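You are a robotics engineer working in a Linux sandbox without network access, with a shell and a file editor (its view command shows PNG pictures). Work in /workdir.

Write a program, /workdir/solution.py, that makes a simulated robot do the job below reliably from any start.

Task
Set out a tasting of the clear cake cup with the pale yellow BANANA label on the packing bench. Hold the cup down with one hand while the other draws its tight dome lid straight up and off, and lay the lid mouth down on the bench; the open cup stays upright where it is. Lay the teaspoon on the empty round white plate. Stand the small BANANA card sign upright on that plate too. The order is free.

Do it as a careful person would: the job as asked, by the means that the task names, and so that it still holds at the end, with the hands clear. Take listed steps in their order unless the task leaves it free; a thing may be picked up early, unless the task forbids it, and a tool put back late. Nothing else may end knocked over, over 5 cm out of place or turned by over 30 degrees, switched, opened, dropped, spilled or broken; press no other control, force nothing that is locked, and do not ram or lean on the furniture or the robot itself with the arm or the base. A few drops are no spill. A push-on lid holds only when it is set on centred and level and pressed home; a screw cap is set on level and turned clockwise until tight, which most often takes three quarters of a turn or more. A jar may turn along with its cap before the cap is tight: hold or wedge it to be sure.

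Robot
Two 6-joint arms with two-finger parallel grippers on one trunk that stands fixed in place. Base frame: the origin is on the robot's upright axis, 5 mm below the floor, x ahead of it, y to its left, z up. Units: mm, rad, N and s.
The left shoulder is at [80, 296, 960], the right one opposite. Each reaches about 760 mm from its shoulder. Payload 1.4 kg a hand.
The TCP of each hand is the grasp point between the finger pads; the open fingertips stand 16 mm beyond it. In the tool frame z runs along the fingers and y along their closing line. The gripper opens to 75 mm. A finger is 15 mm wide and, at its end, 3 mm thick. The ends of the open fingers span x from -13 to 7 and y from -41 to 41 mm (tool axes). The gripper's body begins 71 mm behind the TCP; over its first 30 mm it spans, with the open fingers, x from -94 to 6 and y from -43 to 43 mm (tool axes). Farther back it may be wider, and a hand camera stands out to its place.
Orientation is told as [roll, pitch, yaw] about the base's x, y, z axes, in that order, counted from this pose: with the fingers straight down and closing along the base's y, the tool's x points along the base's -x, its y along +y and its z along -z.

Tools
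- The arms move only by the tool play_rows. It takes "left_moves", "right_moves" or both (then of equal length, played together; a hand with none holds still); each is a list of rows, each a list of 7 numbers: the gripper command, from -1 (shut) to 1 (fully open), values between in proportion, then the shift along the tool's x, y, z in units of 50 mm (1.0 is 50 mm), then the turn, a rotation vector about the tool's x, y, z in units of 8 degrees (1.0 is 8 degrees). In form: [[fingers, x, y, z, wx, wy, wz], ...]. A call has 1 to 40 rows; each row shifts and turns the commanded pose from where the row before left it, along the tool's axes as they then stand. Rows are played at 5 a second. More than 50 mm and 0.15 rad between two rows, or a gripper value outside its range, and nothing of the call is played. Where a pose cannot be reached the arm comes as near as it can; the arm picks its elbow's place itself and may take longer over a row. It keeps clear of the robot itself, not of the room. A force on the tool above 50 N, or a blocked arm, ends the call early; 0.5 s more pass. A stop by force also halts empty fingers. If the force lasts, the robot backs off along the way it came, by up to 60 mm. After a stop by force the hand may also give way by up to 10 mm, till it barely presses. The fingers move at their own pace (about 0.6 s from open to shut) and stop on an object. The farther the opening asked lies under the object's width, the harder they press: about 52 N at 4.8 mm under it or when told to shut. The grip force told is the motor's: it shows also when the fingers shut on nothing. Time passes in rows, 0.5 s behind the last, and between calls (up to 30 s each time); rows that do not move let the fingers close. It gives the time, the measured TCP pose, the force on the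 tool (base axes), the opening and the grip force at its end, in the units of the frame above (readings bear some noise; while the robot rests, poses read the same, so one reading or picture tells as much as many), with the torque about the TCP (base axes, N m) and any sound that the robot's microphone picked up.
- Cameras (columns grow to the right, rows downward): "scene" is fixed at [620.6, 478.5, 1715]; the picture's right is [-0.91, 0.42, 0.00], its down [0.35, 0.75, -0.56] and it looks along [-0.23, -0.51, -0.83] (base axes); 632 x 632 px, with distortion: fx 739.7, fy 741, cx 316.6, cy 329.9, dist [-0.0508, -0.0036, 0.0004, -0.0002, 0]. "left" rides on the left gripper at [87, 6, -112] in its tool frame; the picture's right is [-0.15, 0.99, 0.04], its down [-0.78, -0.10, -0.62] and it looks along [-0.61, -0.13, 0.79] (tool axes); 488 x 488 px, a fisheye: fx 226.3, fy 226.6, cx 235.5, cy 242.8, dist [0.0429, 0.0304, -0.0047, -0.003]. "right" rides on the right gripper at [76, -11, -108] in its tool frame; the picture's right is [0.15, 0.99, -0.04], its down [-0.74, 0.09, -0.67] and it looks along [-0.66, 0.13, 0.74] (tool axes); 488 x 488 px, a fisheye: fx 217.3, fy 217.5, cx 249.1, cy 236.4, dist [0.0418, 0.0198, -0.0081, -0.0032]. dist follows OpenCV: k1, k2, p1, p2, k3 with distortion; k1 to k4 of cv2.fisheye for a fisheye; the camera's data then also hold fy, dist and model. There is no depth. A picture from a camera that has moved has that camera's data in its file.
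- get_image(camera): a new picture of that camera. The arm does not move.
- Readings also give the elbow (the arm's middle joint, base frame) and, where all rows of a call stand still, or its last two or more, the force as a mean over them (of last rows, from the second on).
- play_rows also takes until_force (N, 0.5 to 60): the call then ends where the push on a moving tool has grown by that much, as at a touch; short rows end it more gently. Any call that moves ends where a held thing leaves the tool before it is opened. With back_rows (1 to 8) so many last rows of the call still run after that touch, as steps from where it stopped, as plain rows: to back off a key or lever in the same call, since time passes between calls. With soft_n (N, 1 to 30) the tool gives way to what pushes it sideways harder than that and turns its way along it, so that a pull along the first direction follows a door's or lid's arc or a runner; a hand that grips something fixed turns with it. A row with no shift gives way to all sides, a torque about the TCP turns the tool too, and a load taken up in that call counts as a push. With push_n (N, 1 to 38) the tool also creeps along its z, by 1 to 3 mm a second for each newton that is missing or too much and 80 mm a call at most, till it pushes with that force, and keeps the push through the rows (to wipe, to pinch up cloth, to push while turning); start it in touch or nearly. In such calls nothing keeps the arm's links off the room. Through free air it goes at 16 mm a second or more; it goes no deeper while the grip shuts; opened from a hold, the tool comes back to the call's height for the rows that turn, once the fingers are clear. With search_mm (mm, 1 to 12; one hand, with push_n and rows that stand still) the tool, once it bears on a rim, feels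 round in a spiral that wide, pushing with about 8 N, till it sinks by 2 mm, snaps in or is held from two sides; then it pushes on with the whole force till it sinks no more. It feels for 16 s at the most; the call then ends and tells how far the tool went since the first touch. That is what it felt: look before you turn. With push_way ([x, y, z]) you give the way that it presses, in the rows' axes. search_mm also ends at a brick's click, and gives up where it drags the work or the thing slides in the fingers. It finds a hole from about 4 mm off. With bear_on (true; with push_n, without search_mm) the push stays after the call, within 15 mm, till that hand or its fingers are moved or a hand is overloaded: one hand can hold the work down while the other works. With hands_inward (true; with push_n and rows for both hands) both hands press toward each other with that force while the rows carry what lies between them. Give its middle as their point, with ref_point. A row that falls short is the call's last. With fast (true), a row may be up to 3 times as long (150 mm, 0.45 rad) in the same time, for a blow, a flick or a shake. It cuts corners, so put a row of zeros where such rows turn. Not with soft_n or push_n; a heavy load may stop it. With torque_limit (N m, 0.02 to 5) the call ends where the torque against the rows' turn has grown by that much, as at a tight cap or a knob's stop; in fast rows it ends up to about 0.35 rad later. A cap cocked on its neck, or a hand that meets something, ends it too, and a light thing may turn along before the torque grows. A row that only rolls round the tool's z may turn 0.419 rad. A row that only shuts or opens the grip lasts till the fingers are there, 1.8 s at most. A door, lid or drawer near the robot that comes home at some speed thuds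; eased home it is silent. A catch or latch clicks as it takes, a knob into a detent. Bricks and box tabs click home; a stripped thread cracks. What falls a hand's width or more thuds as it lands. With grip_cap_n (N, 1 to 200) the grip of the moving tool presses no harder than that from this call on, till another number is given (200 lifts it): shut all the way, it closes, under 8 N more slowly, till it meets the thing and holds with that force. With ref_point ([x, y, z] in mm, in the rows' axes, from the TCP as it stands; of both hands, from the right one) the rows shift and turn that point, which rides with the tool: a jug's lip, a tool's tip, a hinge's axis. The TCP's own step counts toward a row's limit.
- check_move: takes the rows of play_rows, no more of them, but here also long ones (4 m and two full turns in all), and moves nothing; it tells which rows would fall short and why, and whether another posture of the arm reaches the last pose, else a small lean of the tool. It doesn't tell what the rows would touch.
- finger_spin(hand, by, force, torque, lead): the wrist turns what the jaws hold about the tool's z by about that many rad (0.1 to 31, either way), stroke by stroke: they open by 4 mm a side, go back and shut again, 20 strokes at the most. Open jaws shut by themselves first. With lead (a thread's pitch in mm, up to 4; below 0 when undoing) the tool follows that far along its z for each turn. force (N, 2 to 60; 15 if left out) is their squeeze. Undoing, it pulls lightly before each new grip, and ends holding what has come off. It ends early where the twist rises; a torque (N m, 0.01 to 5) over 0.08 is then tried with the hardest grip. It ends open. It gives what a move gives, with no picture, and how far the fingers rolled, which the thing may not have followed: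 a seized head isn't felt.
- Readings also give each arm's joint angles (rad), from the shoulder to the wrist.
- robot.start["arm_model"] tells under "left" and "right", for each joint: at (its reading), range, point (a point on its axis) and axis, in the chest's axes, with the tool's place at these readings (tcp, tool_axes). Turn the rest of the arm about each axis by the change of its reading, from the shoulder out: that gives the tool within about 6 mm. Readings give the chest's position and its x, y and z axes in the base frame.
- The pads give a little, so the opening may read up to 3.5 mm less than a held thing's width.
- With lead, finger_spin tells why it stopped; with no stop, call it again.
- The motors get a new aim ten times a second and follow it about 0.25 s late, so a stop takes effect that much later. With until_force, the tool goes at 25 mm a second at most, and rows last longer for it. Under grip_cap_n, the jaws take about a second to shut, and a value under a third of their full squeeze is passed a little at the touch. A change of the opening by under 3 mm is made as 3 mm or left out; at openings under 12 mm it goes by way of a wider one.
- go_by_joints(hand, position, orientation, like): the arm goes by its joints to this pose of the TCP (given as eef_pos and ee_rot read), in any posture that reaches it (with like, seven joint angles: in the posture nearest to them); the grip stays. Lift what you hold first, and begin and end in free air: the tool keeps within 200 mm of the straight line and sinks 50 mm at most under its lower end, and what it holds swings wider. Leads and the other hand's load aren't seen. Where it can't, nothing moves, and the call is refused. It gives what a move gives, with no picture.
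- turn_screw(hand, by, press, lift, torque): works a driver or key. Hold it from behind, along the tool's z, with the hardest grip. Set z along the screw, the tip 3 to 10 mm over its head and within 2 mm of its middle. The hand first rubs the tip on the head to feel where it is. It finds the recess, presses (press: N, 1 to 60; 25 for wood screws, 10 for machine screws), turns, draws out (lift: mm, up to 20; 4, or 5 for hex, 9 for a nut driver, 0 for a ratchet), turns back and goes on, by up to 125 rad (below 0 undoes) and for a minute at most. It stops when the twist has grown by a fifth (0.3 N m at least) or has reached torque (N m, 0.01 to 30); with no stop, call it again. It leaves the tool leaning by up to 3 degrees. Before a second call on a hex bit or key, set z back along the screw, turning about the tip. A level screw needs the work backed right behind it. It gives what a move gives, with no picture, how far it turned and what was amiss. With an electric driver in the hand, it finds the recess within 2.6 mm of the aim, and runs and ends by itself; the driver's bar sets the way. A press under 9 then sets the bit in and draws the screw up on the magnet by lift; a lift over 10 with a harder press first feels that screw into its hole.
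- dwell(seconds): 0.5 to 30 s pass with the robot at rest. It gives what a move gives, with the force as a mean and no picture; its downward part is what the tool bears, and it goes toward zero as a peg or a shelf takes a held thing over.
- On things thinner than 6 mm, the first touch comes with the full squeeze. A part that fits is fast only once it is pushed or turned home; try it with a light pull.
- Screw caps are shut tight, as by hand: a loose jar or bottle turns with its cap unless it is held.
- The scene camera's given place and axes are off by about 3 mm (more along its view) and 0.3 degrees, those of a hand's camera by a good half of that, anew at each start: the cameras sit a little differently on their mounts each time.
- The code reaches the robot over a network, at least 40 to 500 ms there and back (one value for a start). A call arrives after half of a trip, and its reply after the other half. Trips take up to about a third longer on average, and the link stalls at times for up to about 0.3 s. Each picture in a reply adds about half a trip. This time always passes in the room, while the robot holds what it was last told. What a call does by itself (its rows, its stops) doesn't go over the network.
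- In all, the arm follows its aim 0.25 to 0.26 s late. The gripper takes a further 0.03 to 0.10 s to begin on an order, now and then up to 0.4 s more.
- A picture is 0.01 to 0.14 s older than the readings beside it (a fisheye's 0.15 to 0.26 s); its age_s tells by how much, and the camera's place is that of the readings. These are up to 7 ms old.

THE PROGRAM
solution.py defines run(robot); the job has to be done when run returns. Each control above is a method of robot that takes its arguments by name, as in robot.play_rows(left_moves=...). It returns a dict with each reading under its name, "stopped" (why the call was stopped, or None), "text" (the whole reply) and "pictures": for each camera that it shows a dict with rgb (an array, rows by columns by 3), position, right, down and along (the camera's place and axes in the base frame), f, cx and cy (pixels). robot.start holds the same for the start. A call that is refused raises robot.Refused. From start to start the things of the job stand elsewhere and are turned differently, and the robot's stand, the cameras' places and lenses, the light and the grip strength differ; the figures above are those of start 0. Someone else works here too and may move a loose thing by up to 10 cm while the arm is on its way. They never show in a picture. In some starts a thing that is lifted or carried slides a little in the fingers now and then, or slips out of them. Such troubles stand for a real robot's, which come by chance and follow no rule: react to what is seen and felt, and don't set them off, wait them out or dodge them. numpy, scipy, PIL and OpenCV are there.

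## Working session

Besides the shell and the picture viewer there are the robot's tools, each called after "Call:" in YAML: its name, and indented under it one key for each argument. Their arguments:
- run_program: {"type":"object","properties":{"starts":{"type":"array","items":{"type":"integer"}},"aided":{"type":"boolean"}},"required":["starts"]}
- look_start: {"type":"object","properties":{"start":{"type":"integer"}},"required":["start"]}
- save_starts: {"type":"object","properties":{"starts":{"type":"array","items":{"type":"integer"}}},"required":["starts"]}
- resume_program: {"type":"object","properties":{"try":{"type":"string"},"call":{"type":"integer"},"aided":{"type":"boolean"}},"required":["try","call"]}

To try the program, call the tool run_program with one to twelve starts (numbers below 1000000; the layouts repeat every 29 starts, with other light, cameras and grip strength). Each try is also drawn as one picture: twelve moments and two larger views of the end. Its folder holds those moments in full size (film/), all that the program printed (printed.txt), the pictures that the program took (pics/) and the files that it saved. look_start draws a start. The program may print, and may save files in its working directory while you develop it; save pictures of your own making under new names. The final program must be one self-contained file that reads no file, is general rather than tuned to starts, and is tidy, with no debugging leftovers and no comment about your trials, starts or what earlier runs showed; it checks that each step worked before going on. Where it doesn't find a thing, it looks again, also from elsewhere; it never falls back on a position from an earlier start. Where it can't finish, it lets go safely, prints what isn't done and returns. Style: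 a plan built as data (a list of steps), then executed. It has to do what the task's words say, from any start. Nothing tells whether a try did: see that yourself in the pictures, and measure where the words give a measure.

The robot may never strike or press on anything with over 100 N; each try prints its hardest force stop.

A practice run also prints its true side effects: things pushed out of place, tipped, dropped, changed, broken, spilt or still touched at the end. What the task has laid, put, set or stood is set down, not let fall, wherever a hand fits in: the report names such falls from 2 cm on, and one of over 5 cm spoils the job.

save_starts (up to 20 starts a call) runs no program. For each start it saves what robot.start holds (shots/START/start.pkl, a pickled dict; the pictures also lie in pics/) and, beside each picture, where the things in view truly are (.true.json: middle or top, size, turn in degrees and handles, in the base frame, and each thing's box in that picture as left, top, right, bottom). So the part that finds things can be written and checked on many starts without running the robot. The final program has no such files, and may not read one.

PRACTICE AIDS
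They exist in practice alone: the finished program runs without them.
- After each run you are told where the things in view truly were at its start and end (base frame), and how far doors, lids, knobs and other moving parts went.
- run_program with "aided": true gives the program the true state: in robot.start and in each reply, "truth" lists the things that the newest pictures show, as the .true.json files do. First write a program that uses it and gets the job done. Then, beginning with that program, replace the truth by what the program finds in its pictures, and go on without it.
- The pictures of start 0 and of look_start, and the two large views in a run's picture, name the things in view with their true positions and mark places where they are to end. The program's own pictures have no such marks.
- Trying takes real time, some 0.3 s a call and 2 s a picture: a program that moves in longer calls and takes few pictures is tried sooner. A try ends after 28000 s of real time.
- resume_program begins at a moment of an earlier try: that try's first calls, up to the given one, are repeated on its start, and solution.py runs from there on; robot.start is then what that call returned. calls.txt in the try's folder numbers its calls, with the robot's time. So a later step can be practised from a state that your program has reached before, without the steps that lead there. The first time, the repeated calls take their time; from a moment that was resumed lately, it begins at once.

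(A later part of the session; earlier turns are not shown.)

Call:
run_program:
  starts: [208,23,7,106,200,209]
  aided: true

```text
start 208: the program ran to its end; ended at 285 s after 186 calls; force stops 0; side effects: none; picture: runs/067_start208/film.png
truly, at the start (base frame, mm): banana cake cup middle [563.0, 204.0, 929.0], turned -98.0 degrees; teaspoon middle [539.0, 33.0, 908.0], turned -4.0 degrees; side plate middle [484.0, -140.0, 911.0], turned 91.0 degrees; banana sign middle [544.0, -360.0, 926.0], turned -40.0 degrees; small banana cake middle [563.0, 204.0, 935.0], turned -70.0 degrees; banana dome lid middle [563.0, 204.0, 976.0], turned -98.0 degrees; cream jug middle [687.0, -193.0, 951.0], turned 134.0 degrees; right bench cupboard door middle [415.0, -450.0, 511.0], turned to 0.0 degrees (shut 0.0, open 108.0); bud pot middle [732.0, -357.0, 927.0], turned 89.0 degrees; spare silk sunflower middle [735.0, -357.0, 952.0], turned 89.0 degrees; left bench cupboard door middle [423.0, 117.0, 511.0], turned to 0.0 degrees (shut 0.0, open 108.0); carrot cake cup middle [688.0, -532.0, 929.0], turned -41.0 degrees; small carrot cake middle [688.0, -532.0, 935.0], turned -114.0 degrees
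truly, at the end (base frame, mm): banana cake cup middle [575.0, 196.0, 929.0], turned -101.0 degrees; teaspoon middle [480.0, -109.0, 915.0], turned 11.0 degrees; side plate middle [487.0, -139.0, 911.0], turned 92.0 degrees; banana sign middle [497.0, -158.0, 932.0], turned 8.0 degrees; small banana cake middle [574.0, 195.0, 935.0], turned -74.0 degrees; spare silk sunflower middle [735.0, -357.0, 952.0], turned 89.0 degrees; cream jug middle [687.0, -193.0, 951.0], turned 134.0 degrees; carrot dome lid middle [688.0, -532.0, 976.0], turned -41.0 degrees; bud pot middle [732.0, -357.0, 927.0], turned 89.0 degrees; small carrot cake middle [688.0, -532.0, 935.0], turned -114.0 degrees; carrot cake cup middle [688.0, -532.0, 929.0], turned -41.0 degrees; banana dome lid middle [608.0, 41.0, 919.0], turned -149.0 degrees
truly, parts that move: right bench cupboard door turns from 0 (shut) to 108 (open) degrees: 0 at the start, 0 to 0 on the way, 0 at the end; left bench cupboard door turns from 0 (shut) to 108 (open) degrees: 0 at the start, 0 to 0 on the way, 0 at the end; microwave door turns from 0 (shut) to 100 (open) degrees: 0 at the start, 0 to 0 on the way, 0 at the end; microwave power dial turns from 0 (shut) to 180 (open) degrees: 180 at the start, 180 to 180 on the way, 180 at the end; microwave timer dial turns from 0 (shut) to 300 (open) degrees: 0 at the start, 0 to 0 on the way, 0 at the end; microwave turntable turns from 0 (shut) to 90 (open) degrees: 0 at the start, 0 to 0 on the way, 0 at the end; stand mixer beater turns from 0 (shut) to 180 (open) degrees: 0 at the start, 0 to 0 on the way, 0 at the end

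start 23: the program ran to its end; ended at 397 s after 268 calls; force stops 0; side effects: cup banana was pushed out of place; cup banana was moved or tipped; picture: runs/067_start23/film.png
truly, at the start (base frame, mm): banana cake cup middle [510.0, 287.0, 927.0], turned -90.0 degrees; teaspoon middle [513.0, 144.0, 906.0], turned 143.0 degrees; side plate middle [492.0, -77.0, 909.0], turned 121.0 degrees; banana sign middle [523.0, -272.0, 924.0], turned 163.0 degrees; small banana cake middle [510.0, 287.0, 933.0], turned -62.0 degrees; banana dome lid middle [510.0, 287.0, 974.0], turned -90.0 degrees; glass of glaze middle [642.0, 93.0, 941.0], turned 146.0 degrees; left bench cupboard door middle [390.0, 172.0, 509.0], turned to 0.0 degrees (shut 0.0, open 108.0); right bench cupboard door middle [447.0, -391.0, 509.0], turned to 0.0 degrees (shut 0.0, open 108.0); spare silk sunflower middle [754.0, -262.0, 950.0], turned 96.0 degrees; bud pot middle [752.0, -263.0, 925.0], turned 96.0 degrees
truly, at the end (base frame, mm): banana cake cup middle [572.0, 257.0, 927.0], turned -81.0 degrees; teaspoon middle [493.0, -44.0, 914.0], turned -177.0 degrees; side plate middle [492.0, -77.0, 909.0], turned 121.0 degrees; banana sign middle [498.0, -97.0, 930.0], turned -169.0 degrees; banana dome lid middle [572.0, 257.0, 974.0], turned -81.0 degrees; small banana cake middle [571.0, 258.0, 933.0], turned -45.0 degrees; spare silk sunflower middle [754.0, -262.0, 950.0], turned 96.0 degrees; microwave door middle [775.0, 334.0, 1040.0], turned to 0.0 degrees (shut 0.0, open 100.0); glass of glaze middle [642.0, 93.0, 941.0], turned 146.0 degrees; bud pot middle [752.0, -263.0, 925.0], turned 96.0 degrees
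truly, parts that move: left bench cupboard door turns from 0 (shut) to 108 (open) degrees: 0 at the start, 0 to 0 on the way, 0 at the end; right bench cupboard door turns from 0 (shut) to 108 (open) degrees: 0 at the start, 0 to 0 on the way, 0 at the end; microwave door turns from 0 (shut) to 100 (open) degrees: 0 at the start, 0 to 0 on the way, 0 at the end; microwave power dial turns from 0 (shut) to 180 (open) degrees: 180 at the start, 180 to 180 on the way, 180 at the end; microwave timer dial turns from 0 (shut) to 300 (open) degrees: 0 at the start, 0 to 0 on the way, 0 at the end; microwave turntable turns from 0 (shut) to 90 (open) degrees: 0 at the start, 0 to 0 on the way, 0 at the end; stand mixer beater turns from 0 (shut) to 180 (open) degrees: 0 at the start, 0 to 0 on the way, 0 at the end

start 7: the program ran to its end; ended at 345 s after 203 calls; force stops 0; side effects: none; picture: runs/067_start7/film.png
truly, at the start (base frame, mm): banana cake cup middle [511.0, 146.0, 938.0], turned -79.0 degrees; teaspoon middle [409.0, 35.0, 917.0], turned 135.0 degrees; side plate middle [460.0, -155.0, 920.0], turned 89.0 degrees; banana sign middle [514.0, -306.0, 935.0], turned -132.0 degrees; banana dome lid middle [511.0, 146.0, 984.0], turned -79.0 degrees; small banana cake middle [511.0, 146.0, 944.0], turned -51.0 degrees; carrot dome lid middle [595.0, -594.0, 984.0], turned -57.0 degrees; small carrot cake middle [595.0, -594.0, 944.0], turned -130.0 degrees; carrot cake cup middle [595.0, -594.0, 938.0], turned -57.0 degrees
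truly, at the end (base frame, mm): banana cake cup middle [516.0, 137.0, 938.0], turned -78.0 degrees; teaspoon middle [464.0, -190.0, 926.0], turned 168.0 degrees; side plate middle [463.0, -155.0, 920.0], turned 90.0 degrees; banana sign middle [482.0, -143.0, 941.0], turned 163.0 degrees; banana dome lid middle [490.0, 180.0, 961.0], turned -93.0 degrees; small banana cake middle [516.0, 138.0, 944.0], turned -51.0 degrees; spare silk sunflower middle [682.0, -376.0, 960.0], turned 89.0 degrees; cream jug middle [648.0, -198.0, 960.0], turned -138.0 degrees; bud pot middle [679.0, -376.0, 936.0], turned 89.0 degrees; carrot dome lid middle [595.0, -594.0, 984.0], turned -57.0 degrees; small carrot cake middle [595.0, -594.0, 944.0], turned -130.0 degrees; carrot cake cup middle [595.0, -594.0, 938.0], turned -57.0 degrees; microwave door middle [768.0, 214.0, 1051.0], turned to 0.0 degrees (shut 0.0, open 100.0); glass of glaze middle [668.0, -82.0, 952.0], turned 67.0 degrees
truly, parts that move: microwave door turns from 0 (shut) to 100 (open) degrees: 0 at the start, 0 to 0 on the way, 0 at the end; microwave power dial turns from 0 (shut) to 180 (open) degrees: 180 at the start, 180 to 180 on the way, 180 at the end; microwave timer dial turns from 0 (shut) to 300 (open) degrees: 0 at the start, 0 to 0 on the way, 0 at the end; left bench cupboard door turns from 0 (shut) to 108 (open) degrees: 0 at the start, 0 to 0 on the way, 0 at the end; microwave turntable turns from 0 (shut) to 90 (open) degrees: 0 at the start, 0 to 0 on the way, 0 at the end; stand mixer beater turns from 0 (shut) to 180 (open) degrees: 0 at the start, 0 to 0 on the way, 0 at the end

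start 106: the program ran to its end; ended at 1010 s after 564 calls; force stops 0; side effects: cup banana was moved or tipped; picture: runs/067_start106/film.png
truly, at the start (base frame, mm): banana cake cup middle [605.0, 212.0, 932.0], turned -89.0 degrees; teaspoon middle [467.0, 59.0, 911.0], turned 66.0 degrees; side plate middle [562.0, -91.0, 914.0], turned 86.0 degrees; banana sign middle [478.0, -302.0, 930.0], turned -152.0 degrees; small banana cake middle [605.0, 212.0, 939.0], turned -61.0 degrees; banana dome lid middle [605.0, 212.0, 979.0], turned -89.0 degrees; right bench cupboard door middle [397.0, -420.0, 515.0], turned to 0.0 degrees (shut 0.0, open 108.0); bud pot middle [721.0, -356.0, 930.0], turned 84.0 degrees; spare silk sunflower middle [724.0, -355.0, 955.0], turned 84.0 degrees; left bench cupboard door middle [455.0, 143.0, 515.0], turned to 0.0 degrees (shut 0.0, open 108.0); cream jug middle [727.0, -205.0, 954.0], turned -174.0 degrees
truly, at the end (base frame, mm): banana cake cup middle [687.0, 120.0, 932.0], turned -166.0 degrees; teaspoon middle [569.0, -116.0, 918.0], turned 8.0 degrees; side plate middle [562.0, -91.0, 914.0], turned 88.0 degrees; banana sign middle [568.0, -85.0, 939.0], turned -166.0 degrees; spare silk sunflower middle [724.0, -355.0, 955.0], turned 84.0 degrees; bud pot middle [721.0, -356.0, 930.0], turned 84.0 degrees; banana dome lid middle [687.0, 120.0, 979.0], turned -166.0 degrees; cream jug middle [727.0, -205.0, 954.0], turned -174.0 degrees; small banana cake middle [688.0, 120.0, 939.0], turned -142.0 degrees; carrot dome lid middle [702.0, -592.0, 979.0], turned -90.0 degrees
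truly, parts that move: right bench cupboard door turns from 0 (shut) to 108 (open) degrees: 0 at the start, 0 to 0 on the way, 0 at the end; left bench cupboard door turns from 0 (shut) to 108 (open) degrees: 0 at the start, 0 to 0 on the way, 0 at the end; microwave power dial turns from 0 (shut) to 180 (open) degrees: 180 at the start, 180 to 180 on the way, 180 at the end; microwave timer dial turns from 0 (shut) to 300 (open) degrees: 0 at the start, 0 to 0 on the way, 0 at the end; microwave door turns from 0 (shut) to 100 (open) degrees: 0 at the start, 0 to 0 on the way, 0 at the end; microwave turntable turns from 0 (shut) to 90 (open) degrees: 0 at the start, 0 to 0 on the way, 0 at the end; stand mixer beater turns from 0 (shut) to 180 (open) degrees: 0 at the start, 0 to 0 on the way, 0 at the end

start 200: the program ran to its end; ended at 309 s after 189 calls; force stops 0; side effects: none; picture: runs/067_start200/film.png
truly, at the start (base frame, mm): banana cake cup middle [541.0, 259.0, 931.0], turned -74.0 degrees; teaspoon middle [560.0, 127.0, 910.0], turned -140.0 degrees; side plate middle [530.0, -89.0, 913.0], turned -169.0 degrees; banana sign middle [508.0, -244.0, 927.0], turned 120.0 degrees; small banana cake middle [541.0, 259.0, 937.0], turned -46.0 degrees; banana dome lid middle [541.0, 259.0, 978.0], turned -74.0 degrees; left bench cupboard door middle [428.0, 202.0, 513.0], turned to 0.0 degrees (shut 0.0, open 108.0); right bench cupboard door middle [452.0, -364.0, 513.0], turned to 0.0 degrees (shut 0.0, open 108.0); carrot cake cup middle [711.0, -430.0, 931.0], turned -82.0 degrees; small carrot cake middle [711.0, -430.0, 937.0], turned -155.0 degrees; carrot dome lid middle [711.0, -430.0, 978.0], turned -82.0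 degrees
truly, at the end (base frame, mm): banana cake cup middle [542.0, 259.0, 931.0], turned -76.0 degrees; teaspoon middle [537.0, -55.0, 918.0], turned 175.0 degrees; side plate middle [532.0, -88.0, 913.0], turned -170.0 degrees; banana sign middle [526.0, -106.0, 934.0], turned 176.0 degrees; small banana cake middle [542.0, 259.0, 937.0], turned -47.0 degrees; banana dome lid middle [573.0, 110.0, 921.0], turned -81.0 degrees; carrot dome lid middle [711.0, -430.0, 978.0], turned -82.0 degrees; small carrot cake middle [711.0, -430.0, 937.0], turned -155.0 degrees; carrot cake cup middle [711.0, -430.0, 931.0], turned -82.0 degrees; spare silk sunflower middle [766.0, -253.0, 954.0], turned 92.0 degrees; cream jug middle [696.0, -86.0, 953.0], turned 127.0 degrees; bud pot middle [764.0, -254.0, 929.0], turned 92.0 degrees; microwave door middle [822.0, 341.0, 1044.0], turned to 0.0 degrees (shut 0.0, open 100.0)
truly, parts that move: left bench cupboard door turns from 0 (shut) to 108 (open) degrees: 0 at the start, 0 to 0 on the way, 0 at the end; right bench cupboard door turns from 0 (shut) to 108 (open) degrees: 0 at the start, 0 to 0 on the way, 0 at the end; microwave power dial turns from 0 (shut) to 180 (open) degrees: 180 at the start, 180 to 180 on the way, 180 at the end; microwave timer dial turns from 0 (shut) to 300 (open) degrees: 0 at the start, 0 to 0 on the way, 0 at the end; microwave door turns from 0 (shut) to 100 (open) degrees: 0 at the start, 0 to 0 on the way, 0 at the end

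start 209: the program ran to its end; ended at 299 s after 206 calls; force stops 0; side effects: none; picture: runs/067_start209/film.png
truly, at the start (base frame, mm): banana cake cup middle [592.0, 240.0, 934.0], turned -69.0 degrees; teaspoon middle [525.0, 67.0, 913.0], turned -30.0 degrees; side plate middle [549.0, -160.0, 916.0], turned 89.0 degrees; banana sign middle [641.0, -328.0, 931.0], turned 128.0 degrees; small banana cake middle [592.0, 240.0, 940.0], turned -41.0 degrees; banana dome lid middle [592.0, 240.0, 981.0], turned -69.0 degrees; cream jug middle [747.0, -124.0, 956.0], turned 164.0 degrees; right bench cupboard door middle [529.0, -414.0, 516.0], turned to 0.0 degrees (shut 0.0, open 108.0); carrot cake cup middle [785.0, -490.0, 934.0], turned -132.0 degrees; small carrot cake middle [785.0, -490.0, 940.0], turned 155.0 degrees; bud pot middle [831.0, -279.0, 932.0], turned 97.0 degrees; spare silk sunflower middle [834.0, -278.0, 957.0], turned 97.0 degrees; left bench cupboard door middle [461.0, 148.0, 516.0], turned to 0.0 degrees (shut 0.0, open 108.0); carrot dome lid middle [785.0, -490.0, 981.0], turned -132.0 degrees
truly, at the end (base frame, mm): banana cake cup middle [575.0, 236.0, 934.0], turned -64.0 degrees; teaspoon middle [554.0, -125.0, 922.0], turned -18.0 degrees; side plate middle [549.0, -160.0, 916.0], turned 89.0 degrees; banana sign middle [537.0, -170.0, 937.0], turned 148.0 degrees; small banana cake middle [574.0, 237.0, 940.0], turned -35.0 degrees; banana dome lid middle [568.0, 54.0, 925.0], turned -101.0 degrees
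truly, parts that move: right bench cupboard door turns from 0 (shut) to 108 (open) degrees: 0 at the start, 0 to 0 on the way, 0 at the end; left bench cupboard door turns from 0 (shut) to 108 (open) degrees: 0 at the start, 0 to 0 on the way, 0 at the end; microwave power dial turns from 0 (shut) to 180 (open) degrees: 180 at the start, 180 to 180 on the way, 180 at the end; microwave timer dial turns from 0 (shut) to 300 (open) degrees: 0 at the start, 0 to 0 on the way, 0 at the end; microwave door turns from 0 (shut) to 100 (open) degrees: 0 at the start, 0 to 0 on the way, 0 at the end; microwave turntable turns from 0 (shut) to 90 (open) degrees: 0 at the start, 0 to 0 on the way, 0 at the end
```

```bash
cd /workdir && python3 dev/r.py
```

```text
106[19]: T11 spoon r c15 d65; rel w6.2 t6; O85 l c28 s8 t-12 (-11,4); !101 None; !117 None; !118 None; !142 None; L11.0 P8.0/4 w 63.6 54.2  142; (-18,2) t4; >> the lid did not come off.; O162 l c9 s0 t0 (-18,2); !222 None; L11.5 P9.0/4 w 63.0 53.9  222; (-15,5); >> the lid did not come off.; O243 l c5 s0 t-0 (-17,3); !309 None; L12.0 P11.5/5 w 63.1 45.5  310; (36,-83); >> the lid did not come off.; ?cup0.23; O368 r c244 s45 t3 (-2,-50); !424 None; L18.0 P10.5/3 w 0.0 45.0  424; (82,-92); >> the lid did not come off.; >> Cannot lay the lid mouth down on the bench: it is not to ; T467 sign r c36 d57; rel w2.4 t3; ?sign0.11; S513{sign -33,50 y-179}; T513 sign r c31 d54; rel w2.5 t29; ?sign0.19; S564{sign 2,5 y-179}; >> NOT done: draw the lid off the banana cake cup.; >> NOT done: lay the lid mouth down on the bench.; END (82,-92) 0,0,13,15,0
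200[26]: T11 spoon l c41 d55; !29 None; >> a move was stopped: stopped in row 7 (left hand): the hel; S40{cup -4,19 y3}; T40 spoon r c29 d55; rel w5.9 t3; S83{cup -4,19 y2}; O87 l c6 s0 t-0 (0,0); L3.0 P2.5/0 w 73.6 54.5 pop 121; (1,0); S148{cup 7,32}; T148 sign r c11 d65; rel w2.3 t1; END (1,0) 0,0,13,0,0
208[5]: T11 spoon r c25 d55; rel w2.6 t96; O54 l c16 s0 t0 (0,0); !106 None; L8.5 P10.8/2 w 65.0 54.2 pop 115; (12,-8); T143 sign r c34 d64; rel w2.4 t2; END (12,-8) 0,0,18,0,0
209[6]: T11 spoon r c64 d52; rel w2.3 t88; O63 r c51 s0 t0 (0,0); >> the banana cake cup is not where it was.; O102 l c47 s25 t6 (-27,-6); L3.0 P4.5/0 w 68.0 54.3 pop 141; (-17,-4); T169 sign r c30 d44; rel w2.3 t3; ?spoon0.06; S206{spoon 86,-28 y170}; >> NOT done: lay the teaspoon on the plate.; END (-17,-4) 0,0,18,0,0
23[23]: T11 spoon l c25 d55; >> the teaspoon is not where it was.; T28 spoon l c15 d55; rel w6.1 t6; O86 l c6 s0 t-0 (0,0); !110 None; !139 None; L12.0 P11.0/4 w 63.4 45.8  140; (48,-23); >> the lid did not come off.; >> the banana cake cup is not where it was.; >> the banana cake cup is not where it was.; >> the banana cake cup is not where it was.; >> Cannot lay the lid mouth down on the bench: it is not to ; T227 sign r c5 d65; rel w2.6 t1; >> NOT done: draw the lid off the banana cake cup.; >> NOT done: lay the lid mouth down on the bench.; END (62,-30) 0,0,13,0,0
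7[7]: T11 spoon r c25 d65; rel w2.8 t88; O55 l c0 s0 t-0 (0,0); !88 None; L9.5 P9.5/3 w 63.5 47.5 pop 113; (5,-9); >> the lid has slipped out of the fingers.; ?lid0; >> the lid is not where it was.; ?lid0; >> the lid is not where it was.; ?lid0; T154 sign r c47 d59; rel w2.5 t2; ?lid0; ?sign0.13; ?lid0; S203{sign -29,6 y-2}; >> NOT done: lay the lid mouth down on the bench.; END (5,-9) 0,52,14,0,0
```

```bash
cd /workdir && wc -l src/*.py && cat src/80_lid.py src/85_open.py
```

```text
   12 src/00_head.py
  203 src/10_geometry.py
   96 src/20_camera.py
  116 src/30_fit.py
  176 src/35_shapes.py
   78 src/40_find.py
  175 src/50_arms.py
   68 src/60_bench.py
  135 src/65_survey.py
  122 src/70_transfer.py
   86 src/75_handle.py
  101 src/80_lid.py
  203 src/85_open.py
   59 src/90_plan.py
 1630 total


# ---------------------------------------------------------------- planning how to open the cup

# The cup and its lid are wider than the hands open. Both have ten flats, one of them under the label. One hand pinches
# the lid at the edge of its crown while the other holds the cup's wall. A cup that is just beyond the right arm, or
# turned the wrong way, first gets a nudge. The nudge, the hold and the pinch are poses in the cup's axes.
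Opening = namedtuple('Opening', 'cost nudge holder hold puller pinch')
CORNERS = np.arange(18, 360, 36)
CROWN_HEIGHT, CROWN_WIDTH = 91.5, 54.5
CORNER_WIDTH = 64.0  # fingers that close farther than this slide off the cup's wall
SHOVE = 25  # how far the holding hand pushes the cup as the lid lets go


def crown_grip(way, down):
    return upright((0, 0, 0), way) @ Pose((7, 0, CROWN_HEIGHT), pointing(0, down)) @ Pose((-5, 0, -16))


LAYING = crown_grip(0, 31)


def way_of(pose):
    return unit(pose.R[..., 2] * (1, 1, 0))


def backed(pose, back, up=0.0):
    return pose.shifted(UP * up - way_of(pose) * back)


def hand_costs(bench, costs, poses):
    """Adds the cost of crowding to those of the poses that can be reached."""
    reached = np.isfinite(costs)
    costs[reached] += 0.5 * bench.crowding(poses[reached].place(hand_points(FULL_OPENING)), [CUP, OPEN_CUP, LID])
    return costs


def pinch_costs(bench, arm, poses):
    return hand_costs(bench, strain(arm, backed(poses, -3, 10)), poses)


def hold_costs(bench, arm, poses):
    spare = slack(arm.side, poses)
    return hand_costs(bench, np.where(spare > -4, 4 * np.maximum(7 - spare, 0), np.inf), poses)


def corner_holds(body, bench, cups):
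    """The left hand grips the wall across a corner."""
    off, down, lean = combinations((-5, 0, 5), (44, 47, 52), (-7, 0, 7))
    axes, low = turn('x', lean) @ pointing(0, down, 180), np.array([0, 5, 10])
    holds = upright((0, 0, 0), CORNERS[:, None] + off) @ Pose((-28.5, 0, 35), axes) @ Pose((-3, 0, -16))
    pinches = crown_grip(CORNERS[:, None] + 108, 19 - low)
    holding = hold_costs(bench, body.left, cups @ holds) + np.abs(lean) + 2 * np.abs(off) + np.abs(down - 47) / 2
    pinching = pinch_costs(bench, body.right, cups @ pinches) + low / 2
    return body.left, holds, holding, body.right, pinches, pinching


def fingertip_holds(body, bench, cups):
    """The stretched right arm's shut fingertips bear on a flat: a weaker hold, but one that reaches farther."""
    down = np.array([4, 9])
    holds = upright((0, 0, 0), CORNERS[:, None] + 90) @ Pose((-48, 0, 45), pointing(0, down, -90)) @ Pose((3, 0, -16))
    pinches = crown_grip(CORNERS[:, None], 20)
    wrist_yaw = joints_for('right', cups @ holds)[..., 4]
    holding = hold_costs(bench, body.right, cups @ holds) + 45 + down + np.abs(wrist_yaw - 7) / 2
    return body.right, holds, holding, body.left, pinches, pinch_costs(bench, body.left, cups @ pinches)


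def plan_opening(body, bench, place):
    """The easiest way to open the cup, if it stands at this place, that keeps it near where it first stood."""
    cup, noted = Pose(place, bench.poses[CUP].R), bench.poses[CUP]
    home = (bench.cup_home or noted).shifted(place - noted.p)
    x, y, turns = combinations(np.arange(-32, 17, 8), np.arange(-32, 33, 8), np.arange(-18, 19, 3))
    cups, slide = upright(place + vector(x, y, 0), cup.yaw + turns), np.hypot(x, y)

    def straying(places):
        return np.maximum(norm(places - home.p) - 25, 0) ** 2 / 5

    nudging = 14 * (slide + np.abs(turns) > 0) + slide / 2 + np.abs(turns) / 4
    nudging += straying(cups.p) + np.maximum(np.abs(wrap(cups.yaw - home.yaw)) - 15, 0) ** 2 / 2
    options = []
    for scheme in (corner_holds, fingertip_holds):
        holder, holds, holding, puller, pinches, pinching = scheme(body, bench, cups[:, None, None])
        holding += straying(cups.p[:, None, None] + SHOVE * way_of(cups[:, None, None] @ holds))
        costs = holding.min(2) + pinching.min(2) + nudging[:, None]
        k, corner = np.unravel_index(np.argmin(costs), costs.shape)
        hold, pinch = holds[corner, np.argmin(holding[k, corner])], pinches[corner, np.argmin(pinching[k, corner])]
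        options.append(Opening(costs[k, corner], cup.inverse() @ cups[k], holder, hold, puller, pinch))
    plan = min(options, key=lambda option: option.cost)
    if np.isinf(plan.cost):
        raise Setback('the two hands cannot both reach the cup')
    return plan


def spot_for_lid(bench, arm, near):
    """The lid's pose on a bare place, turned the way that the hand should come."""
    places, costs = bare_places(bench, LID, LID_RADIUS)
    ways = azimuth(places - SHOULDER[arm.side])[:, None] + np.arange(-45, 46, 15)
    spots = upright(places[:, None] - UP * LID_MOUTH, ways)
    costs = (costs + norm(places - near) / 6)[:, None] + awkwardness(bench, arm, spots @ LAYING, FULL_OPENING, [LID])
    if not np.isfinite(costs).any():
        raise Setback('there is no bare place for the lid within reach')
    return spots[np.unravel_index(np.argmin(costs), costs.shape)]


# ---------------------------------------------------------------- opening the cup

def approach(bench, arm, thing, grasp):
    """Brings the hand to where a grasp on the cup, or on a lid lying on it, begins. Returns the pose as seen."""
    station, pose = backed(grasp, 45, 35), bench.poses[CUP if thing is CUP else OPEN_CUP]
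    arm.travel(pose @ station, bench.low_road)
    return close_in(arm, thing, pose, [station])


def holds_lid(arm):
    return arm.width > CROWN_WIDTH - 2.5


def pinch_crown(bench, arm, thing, pinch):
    """The fingers start low on the dome and ride up to the crown's edge. Returns the pose as this hand sees it."""
    arm.opening = FULL_OPENING
    pose = approach(bench, arm, thing, pinch)
    for depth in (5, 7.5, 3.5):
        pose = close_in(arm, thing, pose, [backed(pinch, 5, 9)])
        arm.reach(pose @ pinch.raised(-depth), within=1.2, nudges=5)
        arm.grip(CROWN_WIDTH - 5, 3)
        with suppress(Slip):
            arm.budge(-8 * UP)
        arm.grip(CROWN_WIDTH - 8)
        if holds_lid(arm):
            return pose
        arm.grip(FULL_OPENING)
    raise Setback('the fingers find no hold on the lid')


def leave_lid(arm):
    arm.load = NO_LOAD
    arm.grip(FULL_OPENING)
    arm.follow([arm.command.raised(30), backed(arm.command, 40, 75)], 10)


def easiest_pinch(bench, arm, poses):
    """A grip on the crown that suits the arm with the lid at all of these poses."""
    corner, down = combinations(CORNERS, (20, 27, 34))
    pinches = crown_grip(corner, down)
    costs = sum(pinch_costs(bench, arm, pose @ pinches) for pose in poses) + down
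    if np.isinf(costs.min()):
        raise Setback('the lid is out of reach')
    return pinches[np.argmin(costs)]


def nudge_cup(bench, arm, nudge):
    """Slides and turns the shut cup by its lid."""
    cup = bench.poses[CUP]
    pinch = easiest_pinch(bench, arm, [cup, cup @ nudge])
    seen = pinch_crown(bench, arm, CUP, pinch)
    arm.ease_off()
    start = arm.pose.shifted(((seen @ pinch).p - arm.pose.p) * (1, 1, 0))
    pivot, bench.poses[CUP] = Pose(seen.p, cup.R), cup @ nudge
    arm.reach(pivot @ nudge @ pivot.inverse() @ start, within=2.5, pace=4, nudges=4)
    leave_lid(arm)


def take_hold(arm, cup, hold):
    """The fingertips have to get under the lid's flange. They tend to rise on the way in, most on a stretched arm."""
    cup = close_in(arm, CUP, cup, [backed(hold, 45, 35)], within=1.5)
    for dip in (0, 4, 8) if arm.opening else (5, 10, 15):
        cup = close_in(arm, CUP, cup, [backed(hold, 20, 2)], within=1.5)
        arm.glide(cup @ hold.raised(-dip))
        arm.reach(cup @ hold, within=1.2, nudges=4)
        if arm.pose.p[2] < (cup @ hold).p[2] + 5:
            return
        arm.glide(cup @ backed(hold, 30))
    raise Setback('the fingers find no hold on the cup')


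class Tug:
    """The two hands at work on the cup: they `pull` it and its lid apart, and `lean` on each other for friction (N)."""

    def __init__(self, body, holder, puller):
        self.body, self.holder, self.puller = body, holder, puller
        self.at_rest = {arm: arm.command for arm in body.arms}
        self.gripping = holder.opening > 0
        along = way_of(puller.pose)
        self.upward = UP - 0.2 * self.gripping * along
        self.across = unit(np.cross(along, np.cross(way_of(holder.pose), along)))
        self.lever = holder.pose.place((0, 0, 16)) - puller.pose.place((5, 0, 10))
        self.highest = puller.pose.p[2] + 28
        self.lean, self.pull, self.slips = 3, 0, 0

    @property
    def popped(self):
        return 'pop' in self.body.sounds

    @property
    def hopeless(self):
        return not holds_lid(self.puller) or self.pull > 19 or self.slips > 13 or self.puller.pose.p[2] > self.highest

    @property
    def slippage(self):
        return self.puller.pose.p[2] - self.holder.pose.p[2] - self.holder.width

    def exert(self, rows):
        """Both hands shift toward the holding one, lest it spring far at the pop. Tells whether they had room."""
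        holder, puller = self.holder, self.puller
        drawing = self.pull * self.upward - self.lean * self.across
        holding = 0.55 * self.pull * UP - 2 * self.across - drawing
        aims = {puller: straining(puller.side, self.at_rest[puller], drawing, np.cross(self.lever, drawing)),
                holder: straining(holder.side, self.at_rest[holder], holding)}
        give = 1.5 * (3 - self.lean) * self.gripping * self.across
        with suppress(Slip):
            return self.body.sweep({arm: aim.shifted(give) for arm, aim in aims.items()}, rows)
        return True

    def clasp(self):
        if self.gripping:
            self.holder.grip(CORNER_WIDTH, self.lean + 2)
            self.holder.opening = max(self.holder.width - 3.5, CORNER_WIDTH)

    def lean_harder(self, by):
        self.lean = min(self.lean + by, 12 if self.gripping else 24)

    def pull_apart(self):
        """Pulls ever harder till the lid pops, and leans harder whenever the hold on the cup slips."""
        self.exert(6)
        self.clasp()
        while not self.popped and not self.hopeless:
            before = self.slippage
            if not self.exert(2):
                self.lean_harder(-0.5)
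                self.pull += 0.25
            elif self.slippage < before + 1.5 or self.pull < 2:
                self.lean_harder(min(self.slips / 4, 1) if self.gripping else 0.5)
                self.pull += 0.5
            elif not self.popped:
                self.lean_harder(1.5)
                self.slips += 1
                self.clasp()

    def part(self):
        """Lifts the lid if it is off, and takes the holding hand away."""
        holder, puller = self.holder, self.puller
        aims = {puller: self.at_rest[puller].raised(70 * self.popped), holder: backed(self.at_rest[holder], 10)}
        with suppress(Slip):
            self.body.sweep(aims, 12)
        if self.gripping:
            holder.open_wide()
        holder.follow([backed(holder.command, 35, 15), backed(holder.command, 70, 70)], 12)


def draw_lid(body, bench, plan):
    holder, puller = plan.holder, plan.puller
    holder.opening = FULL_OPENING if holder is body.left else 0
    cup = approach(bench, holder, CUP, plan.hold)
    pinch_crown(bench, puller, CUP, plan.pinch)
    take_hold(holder, cup, plan.hold)
    puller.carry(LID, plan.pinch)
    tug = Tug(body, holder, puller)
    with suppress(Setback):
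        tug.pull_apart()
    with suppress(Setback):
        tug.part()
    if not tug.popped:
        puller.load = NO_LOAD
        raise Setback('the lid did not come off')
    bench.lid_is_off, bench.poses[OPEN_CUP] = True, bench.poses.pop(CUP)
    holder.travel(PARKED[holder.side], bench.high_road)


def lay_lid(bench, arm, spot):
    """The lid's far edge lands first; under a light grip it then swings level."""
    if not holds_lid(arm):
        arm.load = NO_LOAD
        raise Slip('the lid has slipped out of the fingers')
    final = spot @ LAYING
    arm.travel(final.raised(45), bench.low_road, pace=15)
    arm.reach(final.raised(35), within=4, nudges=3)
    arm.touch_down(final)
    arm.grip(CROWN_WIDTH - 8, 6)
    arm.budge(-6 * UP)
    arm.budge(14 * UP)
    bench.poses[LID] = spot
    leave_lid(arm)


def open_cup(body, bench):
    """The right arm's reach is tight, so the plan goes by where its own camera sees the cup."""
    plan = plan_opening(body, bench, bench.poses[CUP].p)
    seen = approach(bench, body.right, CUP, plan.pinch if plan.puller is body.right else plan.hold)
    plan, bench.cup_home = plan_opening(body, bench, seen.p), bench.cup_home or bench.poses[CUP]
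    if max(plan.nudge.gap(Pose())) > 1:
        body.right.travel(PARKED['right'], bench.low_road)
        nudge_cup(bench, body.left, plan.nudge)
    spot = spot_for_lid(bench, plan.puller, seen.p)
    draw_lid(body, bench, plan)
    lay_lid(bench, plan.puller, spot)


def move_lid(body, bench):
    """Takes a lid that has fallen back onto the cup to the bench."""
    arm, lid = body.left, bench.poses[OPEN_CUP]
    spot, pinch = spot_for_lid(bench, arm, lid.p), easiest_pinch(bench, arm, [lid])
    pinch_crown(bench, arm, LID, pinch)
    arm.carry(LID, pinch)
    arm.budge(55 * UP)
    lay_lid(bench, arm, spot)
```

```bash
cd /workdir && cat src/65_survey.py src/90_plan.py; cat dev/mk.sh
```

```text
# ---------------------------------------------------------------- surveying the bench

SURE, LIKELY, CHANCE = 0.3, 0.15, 0.08
# For the left and the right hand: where they wait out of the scene camera's way, and from where they look.
PARKED = {'left': Pose((380, 330, 1130), pointing(-20, 57)), 'right': Pose((380, -330, 1130), pointing(20, 57))}
LOOKOUTS = [(Pose((465, 170, 1075), pointing(-15, 64)), Pose((445, -270, 1075), pointing(15, 64))),
            (Pose((520, 290, 1090), pointing(-35, 68)), Pose((500, -170, 1090), pointing(-15, 68))),
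            (Pose((430, 90, 1060), pointing(10, 60)), Pose((480, -400, 1060), pointing(45, 64)))]


def look_around(body, bench, lookouts):
    for arm in body.arms:
        arm.opening = FULL_OPENING
        arm.travel(PARKED[arm.side], bench.high_road)
    views = [body.view('scene')]
    for arm, pose in zip(body.arms, lookouts):
        arm.travel(pose, bench.high_road)
        views.append(arm.view())
        arm.travel(PARKED[arm.side], bench.high_road)
    return views


def line_up(views, bench):
    """Finds the plate, and at first the top's height; turns the hands' views so that they agree on them."""
    plates = {view: seen for view in views for seen in search(view, PLATE, bench.places_in_reach())[:1]
              if seen.quality > PLATE.least_quality}
    if not plates:
        raise Setback('the plate is not to be seen')
    best = max(plates, key=lambda view: plates[view].quality - 0.25 * view.fisheye)
    if PLATE not in bench.poses:
        bench.level = plates[best].pose.p[2]
    middle = best.grounded(plates[best].pose, bench.level).p
    bench.poses[PLATE] = upright(middle)
    for view in views:
        pose, quality = plates.get(view) or examine(view, PLATE, PLATE.fit(view, upright(middle), 7).pose, 7)
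        if quality > PLATE.least_quality:
            eye, normal = view.camera.p, pose.R[:, 2] if view.fisheye else UP
            swing, _ = Rotation.align_vectors([unit(middle - eye), UP], [unit(pose.p - eye), normal])
            view.camera = Pose(middle + swing.apply(eye - pose.p), swing.as_matrix() @ view.camera.R)


def stage(view, bench, on_plate):
    """A view confined to the top or to the plate, with the known things on it masked, and the places there."""
    places = bench.places_in_reach()
    places = places[bench.over_plate(places) == on_plate]
    view = view.without(bench.solids([PLATE] if on_plate else []))
    places = places[view.shows(places)]
    abreast = np.abs(places[:, 0] - bench.poses[PLATE].p[0] + 15) < 40
    return confined(view, places[abreast | on_plate]), places


def chart(views, bench):
    """Maps the bare top, and as clutter whatever else lies behind its front edge, bar the things of the job."""
    known = sum(cv2.dilate(footprint(solid), disc(5)) for solid in bench.solids())
    bare, seen, shaded = np.zeros((3, *MAP_SHAPE), bool)
    for view in views:
        in_sight = view.without(bench.solids()).shows(bench.places, 0)
        bare |= in_sight & (view.at(stage(view, bench, False)[0].bare, bench.places) > 0)
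        seen |= in_sight
        shaded |= view.shows(bench.places, 0) & ~in_sight
    bench.bare = np.where(seen, bare, bench.bare)
    others = np.maximum.accumulate(bench.bare) * (bench.bare + known + (shaded & ~seen) == 0)
    bench.cluttered = cv2.morphologyEx(others, cv2.MORPH_OPEN, disc(4))


def resting_level(bench, thing, places):
    return bench.level + PLATE_FLOOR * bench.over_plate(places) - LID_MOUTH * (thing is LID)


def confirm(views, bench, thing, pose):
    """The sum of what all views bear out of a thing at about this pose, and its pose in the best of them."""
    found, level = [Sighting(pose, 0.0)], resting_level(bench, thing, pose.p)
    for view in views:
        if view.shows(pose.place(thing.solid.mean(0)), 0):
            seen = examine(view, thing, pose, 7)
            found.append(Sighting(view.grounded(seen.pose, level), max(seen.quality - CHANCE, 0)))
    return Sighting(max(found, key=lambda seen: seen.quality).pose, sum(seen.quality for seen in found))


def lead(found):
    """The best sighting's pose, and how far it is ahead of those that disagree with it."""
    best = max(found, key=lambda seen: seen.quality, default=Sighting(None, 0))
    if best.quality < LIKELY:
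        return None, 0
    rivals = [seen.quality for seen in found if max(seen.pose.gap(best.pose)) > 25]
    return best.pose, best.quality - 0.8 * max(rivals, default=0)


def sightings(views, bench, thing):
    """Where a thing shows: where it was last, or else anywhere on the top or the plate in the three newest views."""
    last = bench.poses.pop(thing, None)
    stages = {on_plate: [stage(view, bench, on_plate) for view in views] for on_plate in (False, True)}

    def both_ways(pose):
        staged = [view for view, _ in stages[bench.over_plate(pose.p)]]
        return [confirm(staged, bench, thing, pose @ upright((0, 0, 0), yaw)) for yaw in (0, 180)[:1 + (thing is SIGN)]]

    found = both_ways(last) if last else []
    found[:1] = [seen._replace(quality=1.3 * seen.quality + 0.05) for seen in found[:1]]
    if lead(found)[1] < SURE:
        for view, places in stages[False][:3] + stages[True][:3]:
            places[:, 2] = resting_level(bench, thing, places)
            for seen in search(view, thing, places)[:3]:
                pose = view.grounded(seen.pose, resting_level(bench, thing, seen.pose.p))
                if seen.quality > CHANCE and all(max(pose.gap(other.pose)) > 6 for other in found):
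                    found += both_ways(pose)
    return found


def locate(views, bench, thing):
    """A lid that no hand has laid down most likely still lies on the cup, so it counts only if it shows well."""
    expected = thing is not LID or LID in bench.poses
    pose, certainty = lead(sightings(views, bench, thing))
    if certainty >= SURE:
        bench.certain.add(thing)
    if pose and (expected or thing in bench.certain):
        bench.poses[thing] = turned_to_label(views, pose) if thing is CUP else pose


def survey(body, bench, wanted, first=0):
    """Brings what is known of the bench up to date, from further lookouts till one of the wanted things shows well."""
    views, bench.certain = [], set()
    for lookouts in LOOKOUTS[first:] + LOOKOUTS[:first]:
        with suppress(Setback):
            newest = look_around(body, bench, lookouts)
            line_up(newest, bench)
            views = newest + [view for view in views if view.fisheye]
            for thing in (*((OPEN_CUP, LID) if bench.lid_is_off else (CUP,)), SPOON, SIGN):
                if thing not in bench.certain:
                    locate(views, bench, thing)
            chart(views, bench)
        if bench.certain & wanted:
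            return


# ---------------------------------------------------------------- the plan

Step = namedtuple('Step', 'text things attempts action is_done')


def is_on_plate(thing, radius, bench):
    """Whether all of a thing is within this radius of the plate's middle."""
    if thing not in bench.poses:
        return False
    return norm((bench.poses[thing].place(thing.solid) - bench.poses[PLATE].p)[:, :2]).max() < radius


def is_open(bench):
    return bench.lid_is_off


def lid_is_laid(bench):
    return LID in bench.poses


PLAN = [
    Step('lay the teaspoon on the plate', {SPOON}, 6,
         partial(put_on_plate, SPOON), partial(is_on_plate, SPOON, PLATE_RADIUS + 15)),
    Step('draw the lid off the banana cake cup', {CUP, OPEN_CUP}, 4, open_cup, is_open),
    Step('lay the lid mouth down on the bench', {OPEN_CUP}, 2, move_lid, lid_is_laid),
    Step('stand the sign on the plate', {SIGN}, 6,
         partial(put_on_plate, SIGN), partial(is_on_plate, SIGN, PLATE_FLAT_RADIUS)),
]


def carry_out(step, body, bench):
    """Acts and looks in turn, till the step shows as done."""
    if not step.things & bench.certain and not step.is_done(bench):
        survey(body, bench, step.things)
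    for attempt in range(step.attempts):
        if step.is_done(bench):
            return
        if not step.things & bench.poses.keys():
            print(f'Cannot {step.text}: it is not to be seen from any lookout.')
            return
        try:
            step.action(body, bench)
            survey(body, bench, step.things)
        except Setback as setback:
            print(f'While trying to {step.text}: {setback}.')
            let_go(body, bench)
            survey(body, bench, step.things, first=attempt % len(LOOKOUTS))


def run(robot):
    body, bench = Body(robot), Bench()
    for arm in body.arms:
        arm.follow([arm.command.raised(max(bench.level + CLUTTER_HEIGHT - arm.pose.p[2], 0))], 35)
    for step in PLAN:
        carry_out(step, body, bench)
    for step in PLAN:
        print(f'{"Done" if step.is_done(bench) else "NOT done"}: {step.text}.')
#!/bin/bash
# usage: mk.sh [experiment.py]
cd /workdir
if [ -n "$1" ]; then cat src/[0-9]*.py dev/dbg.py dev/$1 > solution.py; else cat src/[0-9]*.py > solution.py; fi
python3 -m py_compile solution.py && wc -l solution.py
```

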